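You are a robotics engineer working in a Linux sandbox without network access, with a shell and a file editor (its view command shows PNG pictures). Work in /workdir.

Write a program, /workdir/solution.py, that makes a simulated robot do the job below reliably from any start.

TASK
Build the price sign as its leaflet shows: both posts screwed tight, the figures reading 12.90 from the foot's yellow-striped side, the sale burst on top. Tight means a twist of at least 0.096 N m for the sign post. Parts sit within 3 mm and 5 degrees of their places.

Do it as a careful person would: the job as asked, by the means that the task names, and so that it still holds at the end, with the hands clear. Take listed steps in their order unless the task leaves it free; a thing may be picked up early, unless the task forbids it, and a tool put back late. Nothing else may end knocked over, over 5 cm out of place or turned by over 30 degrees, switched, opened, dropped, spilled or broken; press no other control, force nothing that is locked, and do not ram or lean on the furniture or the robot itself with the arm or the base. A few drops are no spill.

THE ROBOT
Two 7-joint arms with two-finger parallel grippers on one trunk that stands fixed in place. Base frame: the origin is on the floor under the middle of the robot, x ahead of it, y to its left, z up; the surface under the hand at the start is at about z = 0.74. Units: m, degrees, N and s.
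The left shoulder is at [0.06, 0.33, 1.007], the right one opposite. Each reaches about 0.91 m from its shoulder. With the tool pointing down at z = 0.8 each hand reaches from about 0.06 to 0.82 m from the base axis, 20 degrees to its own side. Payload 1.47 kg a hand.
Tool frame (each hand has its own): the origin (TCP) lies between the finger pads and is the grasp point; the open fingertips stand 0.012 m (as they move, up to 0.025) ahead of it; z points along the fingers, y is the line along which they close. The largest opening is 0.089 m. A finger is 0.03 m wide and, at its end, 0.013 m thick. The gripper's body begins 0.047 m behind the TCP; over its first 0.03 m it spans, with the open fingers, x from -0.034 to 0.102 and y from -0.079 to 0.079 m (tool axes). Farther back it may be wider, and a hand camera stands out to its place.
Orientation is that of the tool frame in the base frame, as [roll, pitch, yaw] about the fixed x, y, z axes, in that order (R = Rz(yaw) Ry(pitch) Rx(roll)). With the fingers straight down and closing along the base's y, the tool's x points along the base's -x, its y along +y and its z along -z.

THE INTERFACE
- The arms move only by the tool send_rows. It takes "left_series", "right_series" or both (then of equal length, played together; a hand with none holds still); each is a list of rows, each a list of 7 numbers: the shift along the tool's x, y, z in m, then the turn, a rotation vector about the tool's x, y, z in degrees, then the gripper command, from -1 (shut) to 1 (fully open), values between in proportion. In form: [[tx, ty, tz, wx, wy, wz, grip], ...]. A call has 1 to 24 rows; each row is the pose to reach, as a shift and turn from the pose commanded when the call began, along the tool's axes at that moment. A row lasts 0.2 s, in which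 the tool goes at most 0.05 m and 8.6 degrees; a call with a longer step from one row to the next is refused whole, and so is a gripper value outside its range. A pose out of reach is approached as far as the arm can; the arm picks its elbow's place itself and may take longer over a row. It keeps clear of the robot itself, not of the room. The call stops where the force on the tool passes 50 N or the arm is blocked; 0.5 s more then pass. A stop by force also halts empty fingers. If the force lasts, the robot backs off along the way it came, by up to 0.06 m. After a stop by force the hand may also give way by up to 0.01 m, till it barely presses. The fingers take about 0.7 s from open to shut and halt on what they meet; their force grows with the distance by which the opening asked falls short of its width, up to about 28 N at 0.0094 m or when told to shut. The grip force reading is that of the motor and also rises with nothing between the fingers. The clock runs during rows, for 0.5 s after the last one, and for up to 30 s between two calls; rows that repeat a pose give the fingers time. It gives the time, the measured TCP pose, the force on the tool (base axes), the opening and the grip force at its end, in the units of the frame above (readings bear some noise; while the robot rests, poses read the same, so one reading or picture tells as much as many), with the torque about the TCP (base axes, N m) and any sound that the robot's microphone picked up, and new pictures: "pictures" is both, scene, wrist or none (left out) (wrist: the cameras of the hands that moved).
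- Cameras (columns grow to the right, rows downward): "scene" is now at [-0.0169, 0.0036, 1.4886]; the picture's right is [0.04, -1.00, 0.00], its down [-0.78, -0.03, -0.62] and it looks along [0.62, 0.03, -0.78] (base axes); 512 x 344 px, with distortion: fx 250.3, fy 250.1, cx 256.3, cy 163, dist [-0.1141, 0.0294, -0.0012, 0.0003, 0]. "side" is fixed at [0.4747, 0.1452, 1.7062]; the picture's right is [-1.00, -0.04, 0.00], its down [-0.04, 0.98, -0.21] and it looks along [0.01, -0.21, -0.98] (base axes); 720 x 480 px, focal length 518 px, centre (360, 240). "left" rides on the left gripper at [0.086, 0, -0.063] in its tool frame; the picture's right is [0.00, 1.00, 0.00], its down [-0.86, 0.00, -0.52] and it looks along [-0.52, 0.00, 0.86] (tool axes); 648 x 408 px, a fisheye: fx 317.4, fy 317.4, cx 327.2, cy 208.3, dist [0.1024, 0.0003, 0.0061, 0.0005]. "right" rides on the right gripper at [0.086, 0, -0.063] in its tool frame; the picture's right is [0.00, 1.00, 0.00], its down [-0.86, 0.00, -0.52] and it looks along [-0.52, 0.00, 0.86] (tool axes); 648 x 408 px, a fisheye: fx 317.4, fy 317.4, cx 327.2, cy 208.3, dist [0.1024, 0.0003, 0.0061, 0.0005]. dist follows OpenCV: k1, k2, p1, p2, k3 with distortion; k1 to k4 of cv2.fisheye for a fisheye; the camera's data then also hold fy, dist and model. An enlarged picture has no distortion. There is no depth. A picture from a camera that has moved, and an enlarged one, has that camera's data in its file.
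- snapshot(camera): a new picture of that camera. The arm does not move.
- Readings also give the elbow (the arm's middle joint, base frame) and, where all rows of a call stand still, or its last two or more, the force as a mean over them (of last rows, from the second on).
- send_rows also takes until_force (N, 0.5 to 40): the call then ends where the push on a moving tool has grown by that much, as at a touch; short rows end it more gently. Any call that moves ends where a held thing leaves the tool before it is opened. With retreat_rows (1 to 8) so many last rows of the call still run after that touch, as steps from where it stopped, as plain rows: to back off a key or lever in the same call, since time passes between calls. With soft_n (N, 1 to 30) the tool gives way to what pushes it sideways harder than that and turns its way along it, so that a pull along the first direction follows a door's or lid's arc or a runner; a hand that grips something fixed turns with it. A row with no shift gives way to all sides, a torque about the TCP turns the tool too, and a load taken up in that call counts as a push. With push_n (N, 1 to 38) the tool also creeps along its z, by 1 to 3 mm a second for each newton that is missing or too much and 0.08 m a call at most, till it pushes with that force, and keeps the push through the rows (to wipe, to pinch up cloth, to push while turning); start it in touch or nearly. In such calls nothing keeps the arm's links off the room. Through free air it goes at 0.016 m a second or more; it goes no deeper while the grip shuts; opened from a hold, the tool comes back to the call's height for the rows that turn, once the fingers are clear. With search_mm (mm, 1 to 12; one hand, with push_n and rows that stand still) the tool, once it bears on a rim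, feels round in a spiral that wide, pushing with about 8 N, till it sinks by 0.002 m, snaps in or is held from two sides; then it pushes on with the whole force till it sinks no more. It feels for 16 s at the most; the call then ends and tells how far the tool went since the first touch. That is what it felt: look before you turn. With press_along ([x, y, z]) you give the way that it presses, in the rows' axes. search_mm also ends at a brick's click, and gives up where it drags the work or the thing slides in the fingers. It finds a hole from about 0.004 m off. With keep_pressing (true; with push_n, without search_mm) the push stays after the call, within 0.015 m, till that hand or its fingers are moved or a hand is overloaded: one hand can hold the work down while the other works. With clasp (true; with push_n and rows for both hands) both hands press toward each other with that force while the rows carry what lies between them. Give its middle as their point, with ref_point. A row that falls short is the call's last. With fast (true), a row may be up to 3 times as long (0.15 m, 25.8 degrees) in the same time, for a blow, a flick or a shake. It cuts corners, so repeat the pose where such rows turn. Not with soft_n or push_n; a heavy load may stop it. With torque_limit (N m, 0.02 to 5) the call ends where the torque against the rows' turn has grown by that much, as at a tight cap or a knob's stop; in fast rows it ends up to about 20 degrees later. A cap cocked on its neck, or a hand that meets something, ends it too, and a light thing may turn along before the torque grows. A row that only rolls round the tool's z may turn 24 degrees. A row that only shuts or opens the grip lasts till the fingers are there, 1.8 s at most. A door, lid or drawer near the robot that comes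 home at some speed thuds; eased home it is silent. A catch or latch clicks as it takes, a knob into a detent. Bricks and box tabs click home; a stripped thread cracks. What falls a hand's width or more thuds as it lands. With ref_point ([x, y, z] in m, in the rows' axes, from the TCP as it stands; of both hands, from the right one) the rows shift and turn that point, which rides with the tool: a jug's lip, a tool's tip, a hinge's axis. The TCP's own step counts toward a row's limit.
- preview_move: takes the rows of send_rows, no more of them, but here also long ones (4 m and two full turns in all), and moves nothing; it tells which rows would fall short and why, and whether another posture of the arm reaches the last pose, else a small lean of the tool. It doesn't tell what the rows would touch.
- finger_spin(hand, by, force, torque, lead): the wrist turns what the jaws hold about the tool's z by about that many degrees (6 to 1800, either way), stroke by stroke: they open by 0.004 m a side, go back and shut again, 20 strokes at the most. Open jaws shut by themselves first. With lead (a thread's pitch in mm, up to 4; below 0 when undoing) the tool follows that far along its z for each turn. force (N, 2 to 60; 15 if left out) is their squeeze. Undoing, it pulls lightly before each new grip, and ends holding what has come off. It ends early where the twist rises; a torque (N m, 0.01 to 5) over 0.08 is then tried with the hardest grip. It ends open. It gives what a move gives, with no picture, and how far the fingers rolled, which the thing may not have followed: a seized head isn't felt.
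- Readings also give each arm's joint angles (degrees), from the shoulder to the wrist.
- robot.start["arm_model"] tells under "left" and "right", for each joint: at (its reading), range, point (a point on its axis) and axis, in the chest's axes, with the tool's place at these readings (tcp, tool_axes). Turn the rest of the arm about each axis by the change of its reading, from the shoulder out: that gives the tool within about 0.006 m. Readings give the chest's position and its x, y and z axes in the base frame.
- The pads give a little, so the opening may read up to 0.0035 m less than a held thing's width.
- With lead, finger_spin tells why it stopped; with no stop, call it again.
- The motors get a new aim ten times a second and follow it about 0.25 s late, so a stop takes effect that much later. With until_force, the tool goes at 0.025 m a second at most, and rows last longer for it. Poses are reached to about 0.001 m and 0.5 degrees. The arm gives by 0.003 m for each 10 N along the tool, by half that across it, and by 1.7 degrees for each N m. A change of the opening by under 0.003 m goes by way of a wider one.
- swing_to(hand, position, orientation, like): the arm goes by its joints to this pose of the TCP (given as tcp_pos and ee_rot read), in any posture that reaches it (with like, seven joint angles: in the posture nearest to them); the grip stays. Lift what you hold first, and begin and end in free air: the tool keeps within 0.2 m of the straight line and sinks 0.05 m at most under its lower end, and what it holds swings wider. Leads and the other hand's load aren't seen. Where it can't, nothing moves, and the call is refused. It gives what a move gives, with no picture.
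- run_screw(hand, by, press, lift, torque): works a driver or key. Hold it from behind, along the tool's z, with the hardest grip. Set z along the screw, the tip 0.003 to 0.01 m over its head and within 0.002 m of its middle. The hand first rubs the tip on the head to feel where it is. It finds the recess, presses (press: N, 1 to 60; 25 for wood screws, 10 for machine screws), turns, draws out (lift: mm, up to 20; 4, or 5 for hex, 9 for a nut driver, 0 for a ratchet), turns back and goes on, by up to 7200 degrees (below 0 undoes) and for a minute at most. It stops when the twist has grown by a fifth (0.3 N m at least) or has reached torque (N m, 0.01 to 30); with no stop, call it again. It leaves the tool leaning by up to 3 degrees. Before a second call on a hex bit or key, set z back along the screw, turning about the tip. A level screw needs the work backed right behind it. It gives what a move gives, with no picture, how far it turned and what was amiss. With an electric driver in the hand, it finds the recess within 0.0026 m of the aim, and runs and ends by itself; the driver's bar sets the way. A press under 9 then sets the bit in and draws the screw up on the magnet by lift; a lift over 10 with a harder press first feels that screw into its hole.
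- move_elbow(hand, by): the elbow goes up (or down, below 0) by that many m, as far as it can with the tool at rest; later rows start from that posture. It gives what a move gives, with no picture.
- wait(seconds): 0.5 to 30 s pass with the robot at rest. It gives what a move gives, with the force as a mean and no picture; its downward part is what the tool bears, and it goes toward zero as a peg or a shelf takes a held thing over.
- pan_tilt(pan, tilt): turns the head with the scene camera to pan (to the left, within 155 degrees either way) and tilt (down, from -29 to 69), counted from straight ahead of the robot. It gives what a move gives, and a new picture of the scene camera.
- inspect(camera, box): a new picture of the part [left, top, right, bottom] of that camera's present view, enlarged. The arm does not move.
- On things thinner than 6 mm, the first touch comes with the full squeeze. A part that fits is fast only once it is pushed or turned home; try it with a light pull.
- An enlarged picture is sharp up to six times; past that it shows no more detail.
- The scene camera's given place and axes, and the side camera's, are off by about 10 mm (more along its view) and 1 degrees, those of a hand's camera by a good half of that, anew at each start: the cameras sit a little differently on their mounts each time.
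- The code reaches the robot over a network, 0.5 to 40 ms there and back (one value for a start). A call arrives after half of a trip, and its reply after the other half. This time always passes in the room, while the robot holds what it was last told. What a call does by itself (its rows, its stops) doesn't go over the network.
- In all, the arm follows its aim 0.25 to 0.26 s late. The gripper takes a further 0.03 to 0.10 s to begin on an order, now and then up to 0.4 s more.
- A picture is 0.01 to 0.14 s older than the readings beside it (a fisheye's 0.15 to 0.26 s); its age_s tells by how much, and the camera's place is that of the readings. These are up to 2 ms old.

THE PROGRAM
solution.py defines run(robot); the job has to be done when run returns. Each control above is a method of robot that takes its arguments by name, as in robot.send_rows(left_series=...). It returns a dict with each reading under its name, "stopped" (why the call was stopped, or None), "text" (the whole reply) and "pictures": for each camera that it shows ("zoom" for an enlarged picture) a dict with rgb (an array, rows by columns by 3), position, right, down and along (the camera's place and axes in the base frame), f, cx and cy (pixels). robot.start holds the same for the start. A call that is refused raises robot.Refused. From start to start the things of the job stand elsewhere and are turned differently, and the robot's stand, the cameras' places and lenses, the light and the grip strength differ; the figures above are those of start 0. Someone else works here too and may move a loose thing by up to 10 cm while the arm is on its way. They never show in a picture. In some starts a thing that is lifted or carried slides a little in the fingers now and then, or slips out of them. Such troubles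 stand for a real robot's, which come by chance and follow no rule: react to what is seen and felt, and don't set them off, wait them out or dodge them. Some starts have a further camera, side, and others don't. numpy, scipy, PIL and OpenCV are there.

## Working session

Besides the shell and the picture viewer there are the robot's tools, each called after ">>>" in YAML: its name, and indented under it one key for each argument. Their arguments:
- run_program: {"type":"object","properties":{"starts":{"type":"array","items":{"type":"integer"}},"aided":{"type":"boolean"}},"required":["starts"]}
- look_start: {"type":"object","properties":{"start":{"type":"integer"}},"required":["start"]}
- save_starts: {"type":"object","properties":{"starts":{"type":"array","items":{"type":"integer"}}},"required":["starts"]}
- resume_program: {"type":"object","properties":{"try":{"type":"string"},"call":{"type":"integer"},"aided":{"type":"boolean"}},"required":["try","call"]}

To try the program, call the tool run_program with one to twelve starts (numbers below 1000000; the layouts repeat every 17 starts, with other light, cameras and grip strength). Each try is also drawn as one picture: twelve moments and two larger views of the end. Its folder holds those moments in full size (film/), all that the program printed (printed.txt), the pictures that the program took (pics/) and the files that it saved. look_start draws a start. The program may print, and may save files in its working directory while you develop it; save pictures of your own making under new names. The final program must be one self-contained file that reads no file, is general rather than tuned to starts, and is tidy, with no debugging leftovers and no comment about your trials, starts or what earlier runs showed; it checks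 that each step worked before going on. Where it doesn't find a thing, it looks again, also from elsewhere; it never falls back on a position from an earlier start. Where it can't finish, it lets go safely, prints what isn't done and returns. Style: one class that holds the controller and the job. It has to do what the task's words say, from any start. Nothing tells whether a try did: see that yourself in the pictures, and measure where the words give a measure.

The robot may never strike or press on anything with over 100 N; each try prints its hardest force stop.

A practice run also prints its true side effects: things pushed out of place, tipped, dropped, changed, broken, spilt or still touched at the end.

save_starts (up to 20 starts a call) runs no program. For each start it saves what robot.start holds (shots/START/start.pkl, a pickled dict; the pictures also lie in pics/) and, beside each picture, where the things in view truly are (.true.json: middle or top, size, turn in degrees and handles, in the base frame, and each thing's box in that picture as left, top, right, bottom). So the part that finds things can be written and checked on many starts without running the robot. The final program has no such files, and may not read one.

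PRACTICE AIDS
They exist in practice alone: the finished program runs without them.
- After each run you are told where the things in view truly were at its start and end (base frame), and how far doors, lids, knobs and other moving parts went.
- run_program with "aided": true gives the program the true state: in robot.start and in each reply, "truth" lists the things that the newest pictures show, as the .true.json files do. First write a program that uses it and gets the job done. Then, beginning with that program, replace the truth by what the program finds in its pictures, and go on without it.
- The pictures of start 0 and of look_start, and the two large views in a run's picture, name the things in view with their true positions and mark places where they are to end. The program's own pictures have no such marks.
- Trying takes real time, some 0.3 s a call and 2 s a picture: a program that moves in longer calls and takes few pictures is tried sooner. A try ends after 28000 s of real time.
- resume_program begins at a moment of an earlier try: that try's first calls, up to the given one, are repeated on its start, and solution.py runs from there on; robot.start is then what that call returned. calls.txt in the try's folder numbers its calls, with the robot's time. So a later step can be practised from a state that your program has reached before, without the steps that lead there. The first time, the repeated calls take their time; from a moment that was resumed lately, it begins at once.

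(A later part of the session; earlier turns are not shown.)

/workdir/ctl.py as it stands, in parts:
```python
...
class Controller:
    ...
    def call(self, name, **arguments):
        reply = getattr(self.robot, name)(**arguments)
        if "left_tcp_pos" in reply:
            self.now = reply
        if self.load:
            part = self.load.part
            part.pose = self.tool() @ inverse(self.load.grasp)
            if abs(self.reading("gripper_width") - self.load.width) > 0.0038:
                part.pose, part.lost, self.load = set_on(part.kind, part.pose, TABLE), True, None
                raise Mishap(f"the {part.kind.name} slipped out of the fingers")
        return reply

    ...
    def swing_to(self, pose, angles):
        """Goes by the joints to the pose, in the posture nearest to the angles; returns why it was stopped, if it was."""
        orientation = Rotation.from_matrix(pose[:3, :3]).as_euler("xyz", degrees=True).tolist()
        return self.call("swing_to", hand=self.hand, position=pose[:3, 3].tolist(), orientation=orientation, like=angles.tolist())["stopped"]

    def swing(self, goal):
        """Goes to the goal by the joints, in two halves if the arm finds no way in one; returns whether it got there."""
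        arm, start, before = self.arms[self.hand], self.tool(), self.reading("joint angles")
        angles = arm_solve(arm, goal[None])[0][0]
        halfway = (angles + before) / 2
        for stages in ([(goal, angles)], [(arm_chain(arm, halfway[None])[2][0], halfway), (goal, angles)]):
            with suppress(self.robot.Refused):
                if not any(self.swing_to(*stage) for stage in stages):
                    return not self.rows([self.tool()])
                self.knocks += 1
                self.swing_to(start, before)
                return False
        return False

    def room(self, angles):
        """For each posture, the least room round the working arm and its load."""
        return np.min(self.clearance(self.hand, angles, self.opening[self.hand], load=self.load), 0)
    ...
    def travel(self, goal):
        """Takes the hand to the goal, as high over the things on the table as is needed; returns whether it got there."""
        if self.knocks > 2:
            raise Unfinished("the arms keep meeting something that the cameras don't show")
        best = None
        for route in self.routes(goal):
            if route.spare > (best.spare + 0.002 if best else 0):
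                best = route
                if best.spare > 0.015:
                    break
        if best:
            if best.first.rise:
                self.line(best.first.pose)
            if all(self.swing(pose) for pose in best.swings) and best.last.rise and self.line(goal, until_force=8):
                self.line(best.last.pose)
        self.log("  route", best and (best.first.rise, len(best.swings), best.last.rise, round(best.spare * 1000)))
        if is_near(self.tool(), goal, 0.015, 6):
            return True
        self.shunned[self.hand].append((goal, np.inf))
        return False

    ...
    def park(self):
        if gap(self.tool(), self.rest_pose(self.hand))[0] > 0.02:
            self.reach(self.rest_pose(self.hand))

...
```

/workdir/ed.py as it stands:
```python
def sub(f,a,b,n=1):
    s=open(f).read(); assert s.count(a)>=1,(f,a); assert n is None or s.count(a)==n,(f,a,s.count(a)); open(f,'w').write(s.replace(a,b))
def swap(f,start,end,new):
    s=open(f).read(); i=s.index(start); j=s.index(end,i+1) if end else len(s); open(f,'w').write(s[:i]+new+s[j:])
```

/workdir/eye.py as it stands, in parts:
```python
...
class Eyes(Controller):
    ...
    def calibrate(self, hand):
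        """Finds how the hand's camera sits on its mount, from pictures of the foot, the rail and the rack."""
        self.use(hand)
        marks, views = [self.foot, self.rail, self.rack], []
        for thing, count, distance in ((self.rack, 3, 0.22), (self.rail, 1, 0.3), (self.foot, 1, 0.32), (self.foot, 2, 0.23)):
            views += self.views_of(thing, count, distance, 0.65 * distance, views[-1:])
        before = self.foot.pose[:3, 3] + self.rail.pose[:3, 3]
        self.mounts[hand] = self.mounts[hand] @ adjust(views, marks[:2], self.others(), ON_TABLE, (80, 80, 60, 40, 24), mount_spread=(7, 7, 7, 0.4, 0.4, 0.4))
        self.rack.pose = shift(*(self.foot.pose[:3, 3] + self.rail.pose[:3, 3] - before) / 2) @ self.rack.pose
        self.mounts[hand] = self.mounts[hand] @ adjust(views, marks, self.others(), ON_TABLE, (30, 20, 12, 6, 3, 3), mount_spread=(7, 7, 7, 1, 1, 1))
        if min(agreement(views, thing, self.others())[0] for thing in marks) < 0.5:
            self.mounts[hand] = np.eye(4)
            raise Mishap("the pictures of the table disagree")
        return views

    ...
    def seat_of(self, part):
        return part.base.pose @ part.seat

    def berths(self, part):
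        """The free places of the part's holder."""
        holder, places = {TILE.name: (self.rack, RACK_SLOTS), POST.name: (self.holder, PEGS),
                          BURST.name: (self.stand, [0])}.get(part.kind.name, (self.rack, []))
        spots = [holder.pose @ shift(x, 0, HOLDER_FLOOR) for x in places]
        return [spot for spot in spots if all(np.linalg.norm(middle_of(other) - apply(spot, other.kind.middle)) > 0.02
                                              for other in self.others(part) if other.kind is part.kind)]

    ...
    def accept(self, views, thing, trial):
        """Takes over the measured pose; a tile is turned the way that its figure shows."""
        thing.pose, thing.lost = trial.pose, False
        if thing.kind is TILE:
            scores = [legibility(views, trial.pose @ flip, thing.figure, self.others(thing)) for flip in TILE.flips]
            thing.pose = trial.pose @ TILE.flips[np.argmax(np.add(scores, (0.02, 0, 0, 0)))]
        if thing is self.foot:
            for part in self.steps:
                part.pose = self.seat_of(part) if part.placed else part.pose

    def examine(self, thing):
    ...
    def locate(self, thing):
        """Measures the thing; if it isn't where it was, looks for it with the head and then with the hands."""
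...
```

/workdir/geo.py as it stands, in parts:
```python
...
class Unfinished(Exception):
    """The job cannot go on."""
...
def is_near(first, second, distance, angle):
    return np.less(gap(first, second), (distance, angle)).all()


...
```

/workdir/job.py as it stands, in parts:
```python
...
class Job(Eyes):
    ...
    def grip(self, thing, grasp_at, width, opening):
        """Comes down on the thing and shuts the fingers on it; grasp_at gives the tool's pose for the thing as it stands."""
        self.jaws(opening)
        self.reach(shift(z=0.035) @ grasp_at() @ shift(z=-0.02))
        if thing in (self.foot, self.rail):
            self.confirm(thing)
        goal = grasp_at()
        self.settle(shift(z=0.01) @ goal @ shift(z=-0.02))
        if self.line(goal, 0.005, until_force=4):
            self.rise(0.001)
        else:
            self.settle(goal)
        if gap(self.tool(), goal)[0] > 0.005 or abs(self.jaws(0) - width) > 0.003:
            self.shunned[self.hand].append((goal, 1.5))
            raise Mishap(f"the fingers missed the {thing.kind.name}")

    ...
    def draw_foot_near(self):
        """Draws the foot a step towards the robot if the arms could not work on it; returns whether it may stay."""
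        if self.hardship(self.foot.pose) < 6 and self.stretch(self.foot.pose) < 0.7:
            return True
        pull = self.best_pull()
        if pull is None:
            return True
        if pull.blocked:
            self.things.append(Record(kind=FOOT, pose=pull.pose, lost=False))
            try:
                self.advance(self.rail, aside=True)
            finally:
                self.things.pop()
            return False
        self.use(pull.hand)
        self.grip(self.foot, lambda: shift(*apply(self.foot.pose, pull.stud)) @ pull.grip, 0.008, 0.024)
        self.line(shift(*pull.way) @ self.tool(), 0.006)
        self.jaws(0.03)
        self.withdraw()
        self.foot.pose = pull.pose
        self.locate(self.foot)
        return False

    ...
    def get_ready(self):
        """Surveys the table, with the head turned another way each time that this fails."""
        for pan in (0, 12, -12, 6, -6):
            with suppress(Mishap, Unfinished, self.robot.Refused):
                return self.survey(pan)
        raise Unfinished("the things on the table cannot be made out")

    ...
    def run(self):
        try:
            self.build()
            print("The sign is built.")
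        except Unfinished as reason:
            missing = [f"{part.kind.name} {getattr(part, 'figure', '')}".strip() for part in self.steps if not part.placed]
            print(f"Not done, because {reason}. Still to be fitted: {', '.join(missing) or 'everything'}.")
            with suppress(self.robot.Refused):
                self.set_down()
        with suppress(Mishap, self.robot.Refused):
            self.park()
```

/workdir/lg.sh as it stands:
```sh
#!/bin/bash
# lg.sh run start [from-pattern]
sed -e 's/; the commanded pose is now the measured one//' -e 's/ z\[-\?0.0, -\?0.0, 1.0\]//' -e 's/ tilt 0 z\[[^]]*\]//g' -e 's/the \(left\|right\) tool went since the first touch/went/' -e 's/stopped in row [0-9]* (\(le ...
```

```bash
cd /workdir; for d in runs/028_*; do echo "== $d $(grep -c route $d/log.txt)"; grep -h "MISHAP\|UNREACHED\|route None\|REFUSED\|leant\|force on the tool\|SLIDE\|<<<<<" $d/log.txt | grep -v " spot " | cut -c1-170 | head -14; done; cat runs/028_*/log.txt | grep -o "route (.*" | sed 's/, [0-9-]*)//' | sort | uniq -c | sort -rn | head -20;  cat runs/028_*/log.txt | grep -o "route (.*" | sed 's/.*, //; s/)//' | sort -n | head -30 | tr '\n' ' '
```

```text
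== runs/028_start58 93
714 c435 [43] gauge 42 burst  True share 0.89 [ 0.  -0.   0.4] [-0. -0.  0.] | err [-0.1 -0.   4.3] 0.1 tilt 0 z[0.893, 1.023] <<<<<
== runs/028_start62 98
750 c446 [48] gauge 40 tile0  True share 0.12 [-0.  0.  0.] [0. 0. 0.] | err [ 0.7 -0.7  2.5] 0.5 tilt 6 z[0.883, 0.942] <<<<<
== runs/028_start63 90
426 c230 [28]   ! REFUSED swing_to it found no way there; nothing moved
550 c317 [32]   ! REFUSED swing_to it found no way there; nothing moved
== runs/028_start64 94
737 c462 [39]   route None
737 c462 [39]   UNREACHED right [517.8  12.6 848.5] yaw -140.0 z[-0.45, 0.0, -0.89] [  56.    19.7  -16.5   87.    -2.3   64.9 -138. ] [ 59.2  18.2 -20.  127.1  31.9  10.
== runs/028_start65 100
633 c370 [40] gauge 29 tile2  True share 0.12 [ -0.1   0.  -21.4] [ 0. -0.  0.] | err [-0.9 -0.3  5.6] 0.3 tilt 1 z[0.86, 0.916] <<<<<
== runs/028_start66 136
159 c138 [26] MISHAP the post slipped out of the fingers
203 c187 [38] SLIDE post ('left', array([-26., -15.,  -0.]), 'lean 0') from [573.6 203.  750. ]
621 c360 [52] MISHAP the post is not in its place
800 c481 [58] MISHAP the tile slipped out of the fingers
== runs/028_start67 100
566 c329 [42] gauge 25 tile1  True share 0.72 [-0. -0.  0.] [-0.  0.  0.] | err [-0.6  0.2  4.8] -0.1 tilt 0 z[0.881, 0.937] <<<<<
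688 c419 [45] gauge 35 tile9  True share 0.25 [-0.1  0.  -3.9] [ 0. -0.  0.] | err [ 0.7  0.  -3.9] -0.3 tilt 1 z[0.887, 0.943] <<<<<
== runs/028_start68 89
429 c230 [29] gauge 15 rail  True share 0.93 [ 1.2 -0.  -8. ] [-0.  -1.3  0. ] | err [-0.6 -0.  -3.9] -0.4 tilt 0 z[0.865, 0.905] <<<<<
== runs/028_start69 100
647 c367 [45] gauge 30 tile2  True share 0.43 [ -0.   -0.  -20.6] [-0. -0.  0.] | err [-0.3  0.3  4.8] -0.3 tilt 1 z[0.861, 0.918] <<<<<
836 c493 [50] gauge 45 burst  True share 0.85 [-0.  -0.  -1.8] [-0. -0.  0.] | err [-0.9 -0.2  4.3] -0.4 tilt 2 z[0.888, 1.022] <<<<<
== runs/028_start70 88
== runs/028_start71 87
497 c307 [32] gauge 25 tile2  True share 0.59 [ 0.   0.  -0.9] [ 0. -0.  0.] | err [ 0.6 -0.2  5.8] 0.3 tilt 1 z[0.88, 0.937] <<<<<
== runs/028_start72 99
    823 route (0, 1, 0
    148 route (0, 1, 0.04
     87 route (0.04, 1, 0
     61 route (0.04, 1, 0.04
     11 route (0, 1, 0.09
     10 route (0.04, 1, 0.09
      9 route (0.09, 1, 0.09
      5 route (0.09, 1, 0.15
      5 route (0.09, 1, 0
      3 route (0.15, 1, 0
      3 route (0.09, 1, 0.04
      2 route (0.15, 1, 0.15
      2 route (0.15, 1, 0.09
      2 route (0, 1, 0.15
      1 route (0.15, 1, 0.04
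      1 route (0.04, 1, 0.15
15 15 15 15 15 15 15 15 15 15 15 15 16 16 16 16 16 16 16 16 16 16 16 16 16 16 16 16 16 16 
```

```bash
cd /workdir && for s in 58 66; do ./lg.sh 28 $s 170 | grep -v route | sed -n '12,48p'; echo; done; sed -n 1,400p runs/027_start58/log.txt | grep rail | head -12 | cut -c1-170
```

```text
92 c101 [9] exam 3 pair of posts l True 3 share 0.97 [499.9 167.5 740. ] yaw 44.9 
102 c107 [9] exam 4 burst in its stand l True 2 share 0.96 [ 782.6 -101.7 740. ] yaw 135.0 z[-0.0, 0.04, 1.0] 
107 c112 [23] rack {'0': (2, 0.91), '1': (3, 0.94), '2': (0, 0.79), '5': (5, 0.71), '7': (1, 0.93), '9': (4, 0.9)} head [ 0.2 0.3 -14.7] [ 0. -0.1 -0.6]
107 c112 [28] PULL inf 0.7246648763615898 ('left', array([-42.4, 42.4, 0. ]), np.False_, np.float64(3.3))
130 c116 [28] conf 6 foot None share 0.97 moved 1.2 0.0 | err [-0.3 -0.4 0.5] -0.1
160 c138 [30] exam 7 foot l True 3 share 0.98 [638.2 90.8 740. ] yaw -55.7 | err [0.3 0.1 0.5] 0.3
168 c144 [31] exam 8 post l True 2 share 0.86 [471.6 139.2 748. ] yaw 44.9 | err [-0.2 0.4 0.5] 0.0
168 c144 [31] TAKE post left cost -0.0 final firm lean 0
185 c157 [31] conf 9 foot None share 0.97 moved 0.8 0.1 | err [-0.1 -0.6 0.5] 0.3
192 c162 [31] touch 29.9 above aim
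192 c162 [31] lower post True off [-0. -0.3 4.9]
275 c178 [32] exam 10 post l True 2 share 0.88 [604.5 140.6 757. ] yaw -55.7 | err [-0.3 0.7 -0.5] 0.0
275 c178 [32] PLACED post
281 c184 [32] exam 11 post l True 2 share 0.77 [528.2 195.9 748. ] yaw 44.9 | err [ 0.1 -0.2 0.5] 0.0
281 c184 [33] TAKE post left cost 0.0 final firm lean 0
306 c197 [33] conf 12 foot None share 0.98 moved 0.6 0.1 | err [-0. 0. 0.5] -0.6
311 c200 [33] touch 28.8 above aim
311 c200 [33] lower post True off [-0.3 -0. 3.8]
407 c216 [34] exam 13 post l True 2 share 0.95 [672.2 41.6 757. ] yaw -55.6 | err [ 0.5 -0.1 -0.5] 0.0
407 c216 [34] PLACED post
415 c222 [34] exam 14 rail l True 2 share 0.80 [551.2 -17. 740. ] yaw -57.4 | err [0.1 0.1 0.5] -0.4
415 c222 [34] TAKE rail left cost 0.0 final firm lean 0
421 c226 [34] conf 15 rail None share 0.94 moved 0.4 0.0 | err [0.1 0.5 0.5] -0.4
436 c238 [35] conf 16 foot None share 0.97 moved 0.3 0.0 | err [-0.3 0.2 0.5] 0.4
436 c239 [35] gauge 17 rail True share 0.94 [-0.6 0. -0.9] [0. 0.6 0. ] | err [ 0.1 -0.2 -0.9] 0.3
443 c243 [35] touch 24.5 above aim
443 c243 [35] lower rail True off [ 0.4 0.4 -0.5]
453 c253 [35] exam 18 rail l True 2 share 0.94 [638.3 91.3 827. ] yaw -55.8 | err [ 0.7 -0.1 -0.5] 0.2
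453 c253 [35] PLACED rail
462 c259 [36] exam 19 tile1 l True 2 share 0.94 [483.5 -77. 748. ] yaw -45.1 | err [-0.3 0.9 -0. ] -0.1
462 c259 [36] TAKE tile1 left cost 0.0 final firm lean 0
483 c272 [36] conf 20 foot None share 0.98 moved 1.3 0.0 | err [ 0.7 -0.5 0.5] 0.4
483 c273 [36] conf 21 rail None share 0.98 moved 0.7 0.1 | err [ 1.8 -0.5 -0.5] 0.3
483 c274 [37] gauge 22 tile1 True share 0.73 [-0. 0. -0.4] [0. 0. 0.] | err [-1.1 0.1 -0.7] 0.2
493 c281 [37] touch 24.6 above aim
493 c281 [37] lower tile1 True off [-0.1 -0.9 -0.4]
508 c292 [37] exam 23 tile1 l True 2 share 0.72 [594.7 154.7 842. ] yaw -55.7 | err [-0.2 0.9 -0. ] 0.3

98 c105 [9] exam 3 pair of posts l True 3 share 0.86 [500. 238.4 740. ] yaw -135.0 
112 c114 [10] exam 4 burst in its stand l True 3 share 0.98 [781.9 -30.9 740. ] yaw 135.0 z[0.0, 0.04, 1.0] 
117 c119 [25] rack {'0': (3, 0.93), '1': (2, 0.95), '2': (5, 0.9), '5': (0, 0.89), '7': (4, 0.93), '9': (1, 0.89)} head [-1.8 -3.9 -1.9] [-0.1 0.2 0.8]
141 c125 [25] exam 6 post l True 2 share 0.84 [528.4 266.8 748. ] yaw -135.0 | err [-0.2 0.4 0.5] 0.0
141 c125 [25] TAKE post left cost -0.0 final firm lean 0
157 c138 [26] ! swing_to ['stopped (left hand): the held thing left the tool']
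159 c138 [26] MISHAP the post slipped out of the fingers
168 c165 [27] likely post [(0.86, [560, 198, 766]), (0.65, [524, 212, 798])]
185 c175 [29] exam 7 post l True 3 share 0.80 [583. 242.8 750. ] yaw 68.3 z[1.0, 0.0, 0.0] | err [ 0.6 -0.6 0. ] 0.0 tilt 90 z[0.738, 0.762]
192 c181 [30] exam 8 foot l True 2 share 0.94 [616.5 147.3 740. ] yaw 76.7 | err [ 0.4 -0.4 0.5] -0.3
203 c187 [33] exam 9 post l True 2 share 0.67 [583.1 243.4 750. ] yaw 76.7 z[1.0, 0.0, 0.0] | err [ 0.6 -0. 0. ] 0.0 tilt 90 z[0.738, 0.762]
203 c187 [38] SLIDE post ('left', array([-26., -15., -0.]), 'lean 0') from [573.6 203. 750. ]
219 c194 [38] touch 7.1 above aim
240 c208 [42] exam 10 post l True 3 share 0.70 [562.4 230.6 750. ] yaw 76.6 z[1.0, 0.0, 0.0] | err [-0.2 1.2 0. ] 0.0 tilt 90 z[0.737, 0.763]
240 c208 [45] TAKE post left cost 13.8 rest [528.3 266.6 748. ] yaw 105.0 side lean 60
276 c225 [46] touch 37.0 above aim
277 c226 [46] touch 36.7 above aim
277 c227 [46] ! send_rows ['went: [-0.0007, 0.0041, -0.0138]', ': it sank and bears again, or is held from two sides']
291 c227 [46] lower post True off [ 4.6 -0.3 -2. ]
306 c238 [46] exam 11 post l True 2 share 0.87 [528.3 266.4 748. ] yaw -135.0 | err [-0.5 -0. 0.5] 0.0
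306 c238 [47] TAKE post left cost -0.0 final firm lean 0
327 c254 [47] conf 12 foot None share 0.97 moved 0.5 0.1 | err [ 0.8 -0.7 0.5] -0.3
332 c258 [47] touch 27.2 above aim
332 c258 [47] lower post False off [ 1.5 -0.4 42.2]
346 c269 [48] touch 24.6 above aim
346 c269 [48] lower post True off [ 1. -0.1 -0.4]
360 c279 [49] exam 13 post l True 2 share 0.71 [577.1 -2.3 740. ] yaw 15.0 | err [0.3 0.7 0.5] 0.0
360 c279 [49] TAKE post left cost 0.0 final firm lean 0
381 c293 [49] conf 14 foot None share 0.98 moved 0.2 0.1 | err [ 1. -0.7 0.5] -0.4
389 c299 [49] touch 28.3 above aim
389 c299 [49] lower post True off [-0.4 1.1 3.3]
475 c314 [50] exam 15 post l True 2 share 0.79 [602.1 89.2 757. ] yaw 76.6 | err [ 0.2 -0. -0.5] 0.0
475 c314 [50] PLACED post
484 c320 [50] exam 16 post l True 2 share 0.68 [472.2 210.2 748. ] yaw -135.0 | err [-0.3 -0. 0.5] 0.0
484 c320 [50] TAKE post left cost -0.0 final firm lean 0
505 c334 [51] conf 17 foot None share 0.96 moved 0.4 0.3 | err [ 0.6 -0.7 0.5] 0.3
512 c340 [51] touch 36.5 above aim

6 c6 [1] spot rail [554.  -18.4 740. ] yaw -56.4 z[0.0, 0.0, 1.0] | err [2.8 1.7 0.5] 0.6 tilt 0 z[0.74, 0.779] <<<<<
422 c233 [33] exam 14 rail l True 2 share 0.95 [551.2 -16.6 740. ] yaw -57.3 z[-0.0, -0.0, 1.0] | err [-0.2  0.4  0.5] -0.3 tilt 0 z[0.74, 0.779]
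422 c233 [33] TAKE rail left cost 0.0 final firm lean 0
427 c237 [34] conf 15 rail LOW share 0.49 moved 0.0 0.0 | err [-78.5   4.3   0.5] -0.3 tilt 0 z[0.74, 0.779] <<<<<
427 c237 [34] MISHAP the rail is not where it was
454 c258 [37] exam 17 rail l True 3 share 0.75 [590.7 -85.2 740. ] yaw -57.4 z[-0.0, -0.0, 1.0] | err [0.5 0.5 0.5] -0.4 tilt 0 z[0.74, 0.779]
454 c258 [37] TAKE rail left cost 0.1 final firm lean 0
460 c262 [37] conf 18 rail None share 0.95 moved 0.3 0.1 | err [0.5 0.2 0.5] -0.5 tilt 0 z[0.74, 0.779]
473 c275 [38] gauge 20 rail  True share 0.94 [-0.8  0.  -1.6] [0.  1.3 0. ] | err [ 0.2 -0.3 -0. ] 0.1 tilt 0 z[0.868, 0.909]
481 c280 [38]   lower rail True off [0.1 0.2 0.5]
492 c290 [38] exam 21 rail l True 2 share 0.97 [620.4  63.6 827. ] yaw -38.9 z[-0.0, -0.0, 1.0] | err [ 0.6 -0.1 -0.5] 0.1 tilt 0 z[0.827, 0.866]
492 c290 [38] PLACED rail
```

```bash
cd /workdir && for x in 016_start1 016_start45 018_start50 016_start38 018_start38; do echo == $x; grep -B3 -A6 -m1 "not where it was" runs/$x/log.txt | cut -c1-180; done; grep -h "conf.*LOW" runs/0*/log.txt | grep "<<<<<" | cut -c1-140 | head -20
```

```text
== 016_start1
265 c146 [67]   touch 17.1 above aim
265 c147 [67]   ! send_rows ['the left tool went since the first touch: [-0.0013, -0.0002, -0.0005]']
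283 c147 [67]   lower post False off [ 0.8 -1.   3.5]
286 c151 [67] conf 13 foot the foot is not where it was share 0.72 moved 0.0 0.0 | err [ 7.1 -0.6  0.5] -0.5 tilt 0 z[0.74, 0.769] <<<<<
286 c151 [67] MISHAP the foot is not where it was
296 c158 [68] exam 14 foot l True 2 share 0.86 [643.9 110.9 740. ] yaw -7.5 z[-0.0, -0.0, 1.0] | err [-0.1 -0.1  0.5] -0.5 tilt 0 z[0.74, 0.769]
303 c161 [70] conf 15 foot None share 0.98 moved 1.2 0.3 | err [-0.2 -1.3  0.5] -0.2 tilt 0 z[0.74, 0.769]
312 c169 [70]   touch 9.7 above aim
312 c169 [70]   lower post True off [-0.2 -0.9  3.7]
317 c173 [70]   ! finger_spin ['fingers rolled: 1069.0', 'strokes: 9', 'stopped: the twist at the wrist rose to the torque asked for']
== 016_start45
384 c170 [81] exam 14 post l True 3 share 0.59 [669.8  54.4 756. ] yaw 0.0 z[-0.0, -0.0, 1.0] | err [-0.2  0.4 -1.5] 0.0 tilt 0 z[0.757, 0.84]
384 c170 [82] TAKE post left cost 0.0 final firm lean 0
401 c180 [82]   shut 0.0197 [-0.2 -0.4  0. ]
409 c184 [82] conf 15 foot the foot is not where it was share 0.00 moved 0.0 0.0 | err [109.7 -30.8 -38.5] -147.3 tilt 4 z[0.771, 0.814] <<<<<
409 c184 [82] MISHAP the foot is not where it was
426 c194 [87] exam 16 foot l False 3 share 0.01 [648.2 110.2 740. ] yaw 115.7 z[0.0, -0.0, 1.0] | err [  6.5 -99.9 -53.5] -81.3 tilt 18 z[0.76, 0.856] <<<<<
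434 c197 [87] EXC Traceback (most recent call last):
  File "/workdir/job.py", line 322, in build
    self.advance(part)
    ~~~~~~~~~~~~^^^^^^
== 018_start50
571 c253 [88] exam 18 post l True 3 share 0.53 [625.3 -17.6 756. ] yaw 15.0 z[0.0, -0.0, 1.0] | err [-0.6  0.6 -1.5] 0.0 tilt 0 z[0.757, 0.84]
571 c253 [89] TAKE post left cost 1.2 final firm lean 0
590 c265 [89]   shut 0.0199 [-0.8 -0.8  0.4]
594 c269 [89] conf 19 foot the foot is not where it was share 0.01 moved 0.0 0.0 | err [-99.9 -33.2 -23.5] -40.1 tilt 14 z[0.737, 0.819] <<<<<
594 c269 [89] MISHAP the foot is not where it was
607 c279 [93] exam 20 foot l False 3 share 0.03 [632.    3.7 740. ] yaw 2.9 z[-0.0, -0.0, 1.0] | err [  7.6  90.5 -52.5] 68.9 tilt 34 z[0.738, 0.876] <<<<<
607 c280 [93]   ! swing_to ['heard: thud, thud', 'stopped (left hand): the held thing left the tool; the commanded pose is now the measured one']
613 c280 [93] MISHAP the post slipped out of the fingers
636 c300 [99] exam 21 foot l False 3 share 0.00 [632.    3.7 740. ] yaw 2.9 z[-0.0, -0.0, 1.0] | err [ 640.4 -575.7  713.5] 39.9 tilt 117 z[-0.005, 0.088] <<<<<
714 c357 [109] END ['post', 'rail', 'tile1', 'tile2', 'tile9', 'tile0', 'burst']
== 016_start38
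849 c439 [104] gauge 38 tile9 scene False share 0.00 [-0. -0.  0.] [-0.  0. -0.] | err [ 2.1 -0.1  2.8] 0.1 tilt 0 z[0.91, 0.967] <<<<<
858 c444 [104] gauge 39 tile9 scene False share 0.04 [-0. -0.  0.] [-0.  0. -0.] | err [ 2.1 -0.5  3.5] 0.0 tilt 1 z[0.91, 0.966] <<<<<
865 c449 [105] conf 40 foot None share 0.94 moved 1.3 0.2 | err [-0.6  0.3  0.5] -0.2 tilt 0 z[0.74, 0.769]
865 c450 [105] conf 41 rail the rail is not where it was share 0.03 moved 0.0 0.0 | err [ -0.4   1.3 -30.5] -0.2 tilt 10 z[0.84, 0.913] <<<<<
865 c450 [105] MISHAP the rail is not where it was
867 c452 [105]   ! swing_to ['heard: thud']
880 c459 [106] exam 42 foot l True 2 share 0.76 [658.2 101.1 740. ] yaw 10.0 z[-0.0, -0.0, 1.0] | err [0.2 0.1 0.5] -0.0 tilt 0 z[0.74, 0.769]
886 c464 [107] conf 43 foot None share 0.85 moved 0.4 0.1 | err [ 0.3 -0.3  0.5] -0.1 tilt 0 z[0.74, 0.769]
886 c465 [107] conf 44 rail the rail is not where it was share 0.00 moved 0.0 0.0 | err [  3.4 -23.1  70.5] -84.1 tilt 0 z[0.757, 0.796] <<<<<
886 c465 [107] MISHAP the rail is not where it was
== 018_start38
817 c411 [101] TAKE burst left cost 3.8 final firm lean 50
832 c422 [101]   shut 0.0039 [ 0.3 -0.3 -0.3]
840 c427 [102] conf 42 foot None share 0.95 moved 0.5 0.0 | err [-0.6 -0.5  0.5] 0.4 tilt 0 z[0.74, 0.769]
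840 c428 [102] conf 43 rail the rail is not where it was share 0.66 moved 0.0 0.0 | err [-0.8 -1.5 -0.5] 0.4 tilt 0 z[0.827, 0.866]
840 c428 [102] MISHAP the rail is not where it was
854 c437 [103] exam 44 foot l True 2 share 0.90 [657.  100.3 740. ] yaw 9.5 z[-0.0, -0.0, 1.0] | err [0.1 0.2 0.5] 0.5 tilt 0 z[0.74, 0.769]
857 c439 [104]   ! REFUSED swing_to it found no way there; nothing moved
863 c441 [104] MISHAP the left hand did not get there
866 c444 [104]   ! swing_to ['heard: thud', 'stopped (left hand): the held thing left the tool; the commanded pose is now the measured one']
870 c444 [104] MISHAP the burst slipped out of the fingers
427 c237 [34] conf 15 rail LOW share 0.49 moved 0.0 0.0 | err [-78.5   4.3   0.5] -0.3 tilt 0 z[0.74, 0.779] <<<<<
```

```bash
cd /workdir && cat runs/02[1378]_*/log.txt | grep -o "shut [0-9.-]*" | awk '{printf "%.4f\n",$2}' | sort -n | uniq -c | tr '\n' ';' | tr -s ' '; echo; cat runs/02[1378]_*/log.txt | grep -A1 "left the tool" | grep -v "^--" | grep -v "left the tool" | sed 's/^[0-9]* c[0-9]* \[[0-9]*\]//' | sort | uniq -c | cut -c1-150; cat runs/02[1378]_*/log.txt | grep -c "slipped"; cat runs/02[1378]_*/log.txt | grep -o "finger_spin.*" | sed 's/[0-9.]\+/N/g' | sort | uniq -c
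```

```text
 16 0.0000; 1 0.0001; 2 0.0002; 4 0.0003; 5 0.0038; 5 0.0039; 13 0.0040; 8 0.0041; 5 0.0042; 3 0.0044; 8 0.0045; 12 0.0046; 40 0.0047; 32 0.0048; 30 0.0049; 11 0.0050; 4 0.0051; 2 0.0052; 1 0.0072; 3 0.0074; 2 0.0075; 4 0.0076; 3 0.0077; 2 0.0078; 1 0.0113; 5 0.0114; 13 0.0115; 12 0.0116; 14 0.0117; 3 0.0118; 2 0.0119; 4 0.0120; 1 0.0121; 2 0.0195; 2 0.0196; 4 0.0197; 11 0.0198; 18 0.0199; 25 0.0200; 21 0.0201; 5 0.0202; 2 0.0203; 2 0.0204; 4 0.0359; 4 0.0360; 2 0.0361;
      1  MISHAP the post slipped out of the fingers
      2  MISHAP the rail slipped out of the fingers
      2  MISHAP the tile slipped out of the fingers
9
     66 finger_spin ['fingers rolled: N', 'strokes: N', 'stopped: the twist at the wrist rose to the torque asked for']
      8 finger_spin ['fingers rolled: N', 'strokes: N']
```

```bash
cd /workdir && cat > /tmp/e.py <<'E'
from ed import *
sub('ctl.py','''        if self.knocks > 2:
            raise Unfinished("the arms keep meeting something that the cameras don't show")
''','')
sub('ctl.py','''                self.knocks += 1
                self.swing_to(start, before)
                return False
        return False
''','''                self.knocks += 1
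                self.swing_to(start, before)
                break
        if self.knocks > 2:
            raise Unfinished("the arms keep meeting something unseen")
        return False
''')
sub('ctl.py','> 0.0038:','> 0.003:')
sub('job.py','''        with suppress(Mishap, self.robot.Refused):
            self.park()''','''        with suppress(Mishap, Unfinished, self.robot.Refused):
            self.park()''')
sub('eye.py','''        if thing is self.foot:
            for part in self.steps:
                part.pose = self.seat_of(part) if part.placed else part.pose
''','''        if thing is self.foot:
            self.follow_foot()
''')
sub('eye.py','''    def berths(self, part):''','''    def follow_foot(self):
        """Has the fitted parts go where the foot now is."""
        for part in self.steps:
            part.pose = self.seat_of(part) if part.placed else part.pose

    def berths(self, part):''')
sub('job.py','''        self.foot.pose = pull.pose
        self.locate''','''        self.foot.pose = pull.pose
        self.follow_foot()
        self.locate''')
sub('job.py','''        self.locate(self.foot)
        for part in self.steps[len''','''        before = self.foot.pose
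        self.locate(self.foot)
        if not is_near(before, self.foot.pose, 0.01, 5) and not all(post.placed for post in self.posts):
            self.within_reach = False
        for part in self.steps[len''')
E
PYTHONPATH=. python /tmp/e.py; ./lg.sh 28 66 170 | grep -v route | sed -n '48,85p'
```

```text
512 c340 [51] touch 36.5 above aim
514 c341 [51] touch 36.0 above aim
514 c342 [51] ! send_rows ['went: [-0.0056, 0.0013, -0.0003]']
531 c342 [51] lower post True off [-3.5 -5.7 4. ]
621 c360 [52] exam 18 post l True 3 share 0.55 [625.1 207.8 756. ] yaw 76.3 | err [ 0.8 0.1 -1.5] 0.0
621 c360 [52] MISHAP the post is not in its place
636 c371 [53] exam 19 foot l True 2 share 0.98 [613.2 147.8 740. ] yaw 78.5 | err [-0.2 -0.2 0.5] 0.5
644 c377 [53] exam 20 post l True 2 share 0.72 [625.3 206.5 757. ] yaw 78.5 | err [-0.5 -0.4 -0.5] 0.0
644 c377 [53] PLACED post
660 c385 [54] exam 21 rail r True 2 share 0.97 [ 696.5 -100.8 740. ] yaw -56.7 | err [-0.5 -0.3 0.5] 0.3
660 c385 [54] TAKE rail right cost 0.6 final firm lean 12
668 c389 [54] conf 22 rail None share 0.95 moved 0.9 0.0 | err [ 0.4 -0.5 0.5] 0.3
683 c400 [54] conf 23 foot None share 0.97 moved 0.2 0.0 | err [-0. -0.3 0.5] 0.5
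683 c401 [55] gauge 24 rail True share 0.94 [ 0.5 -0. 0. ] [-0. -1. -0.] | err [-0.3 0.2 0.5] 0.2
690 c405 [55] touch 26.0 above aim
690 c405 [55] lower rail True off [0.2 0.1 1. ]
702 c415 [55] exam 25 rail r True 2 share 0.88 [613.3 147.8 827. ] yaw -101.3 | err [ 0.1 0.3 -0.5] -0.3
702 c415 [55] PLACED rail
713 c423 [56] exam 26 tile1 l True 2 share 0.82 [483.6 -6.2 748. ] yaw -45.0 z[-0.0, 0.01, 1.0] | err [-0.1 0.7 -0. ] -0.0
713 c423 [56] TAKE tile1 left cost 0.0 final firm lean 0
736 c440 [56] conf 27 foot None share 0.97 moved 0.9 0.0 | err [ 0.8 -0.5 0.5] 0.5
736 c441 [56] conf 28 rail None share 0.83 moved 0.4 0.2 | err [ 1. -0.2 -0.5] -0.3
736 c442 [56] gauge 29 tile1 True share 0.69 [-0. 0. 0.8] [ 0. 0. -0.] | err [-0.3 -0.3 0.1] -0.4
747 c450 [56] touch 26.0 above aim
747 c450 [56] lower tile1 True off [0.3 0.1 1. ]
762 c461 [57] exam 30 tile1 l True 2 share 0.93 [597.9 72.4 842. ] yaw 78.7 z[-0.0, -0.01, 1.0] | err [ 0.4 0.4 -0. ] -0.3
762 c461 [57] PLACED tile1
780 c469 [57] exam 31 tile2 r True 2 share 0.82 [ 626.4 -147.4 748. ] yaw -45.0 z[-0.0, 0.03, 1.0] | err [-0.1 1.2 0. ] -0.0
780 c469 [58] TAKE tile2 right cost 0.2 final firm lean 12
798 c481 [58] ! swing_to ['heard: thud', 'stopped (right hand): the held thing left the tool']
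800 c481 [58] MISHAP the tile slipped out of the fingers
809 c508 [61] likely tile2 [(0.76, [654, -78, 742]), (0.66, [625, -75, 774])]
826 c518 [62] exam 32 tile2 r True 3 share 0.75 [ 640.8 -104.6 742.3] yaw -24.6 z[0.0, -1.0, -0.0] | err [ 0.4 -0.1 0.3] 0.4 tilt 90 z[0.74, 0.745]
839 c526 [63] exam 33 foot r True 2 share 0.97 [613.1 148.5 740. ] yaw 78.6 | err [ 0.5 -0. 0.5] 0.6
851 c532 [63] exam 34 rail r True 2 share 0.98 [613. 148.8 827. ] yaw 78.6 | err [-0.2 -0.1 -0.5] -0.4
851 c532 [63] PLACED rail
863 c538 [63] exam 35 tile1 r True 2 share 0.96 [597.8 72.5 842. ] yaw 78.6 | err [0.4 0.3 0. ] -0.4
863 c538 [63] PLACED tile1
```

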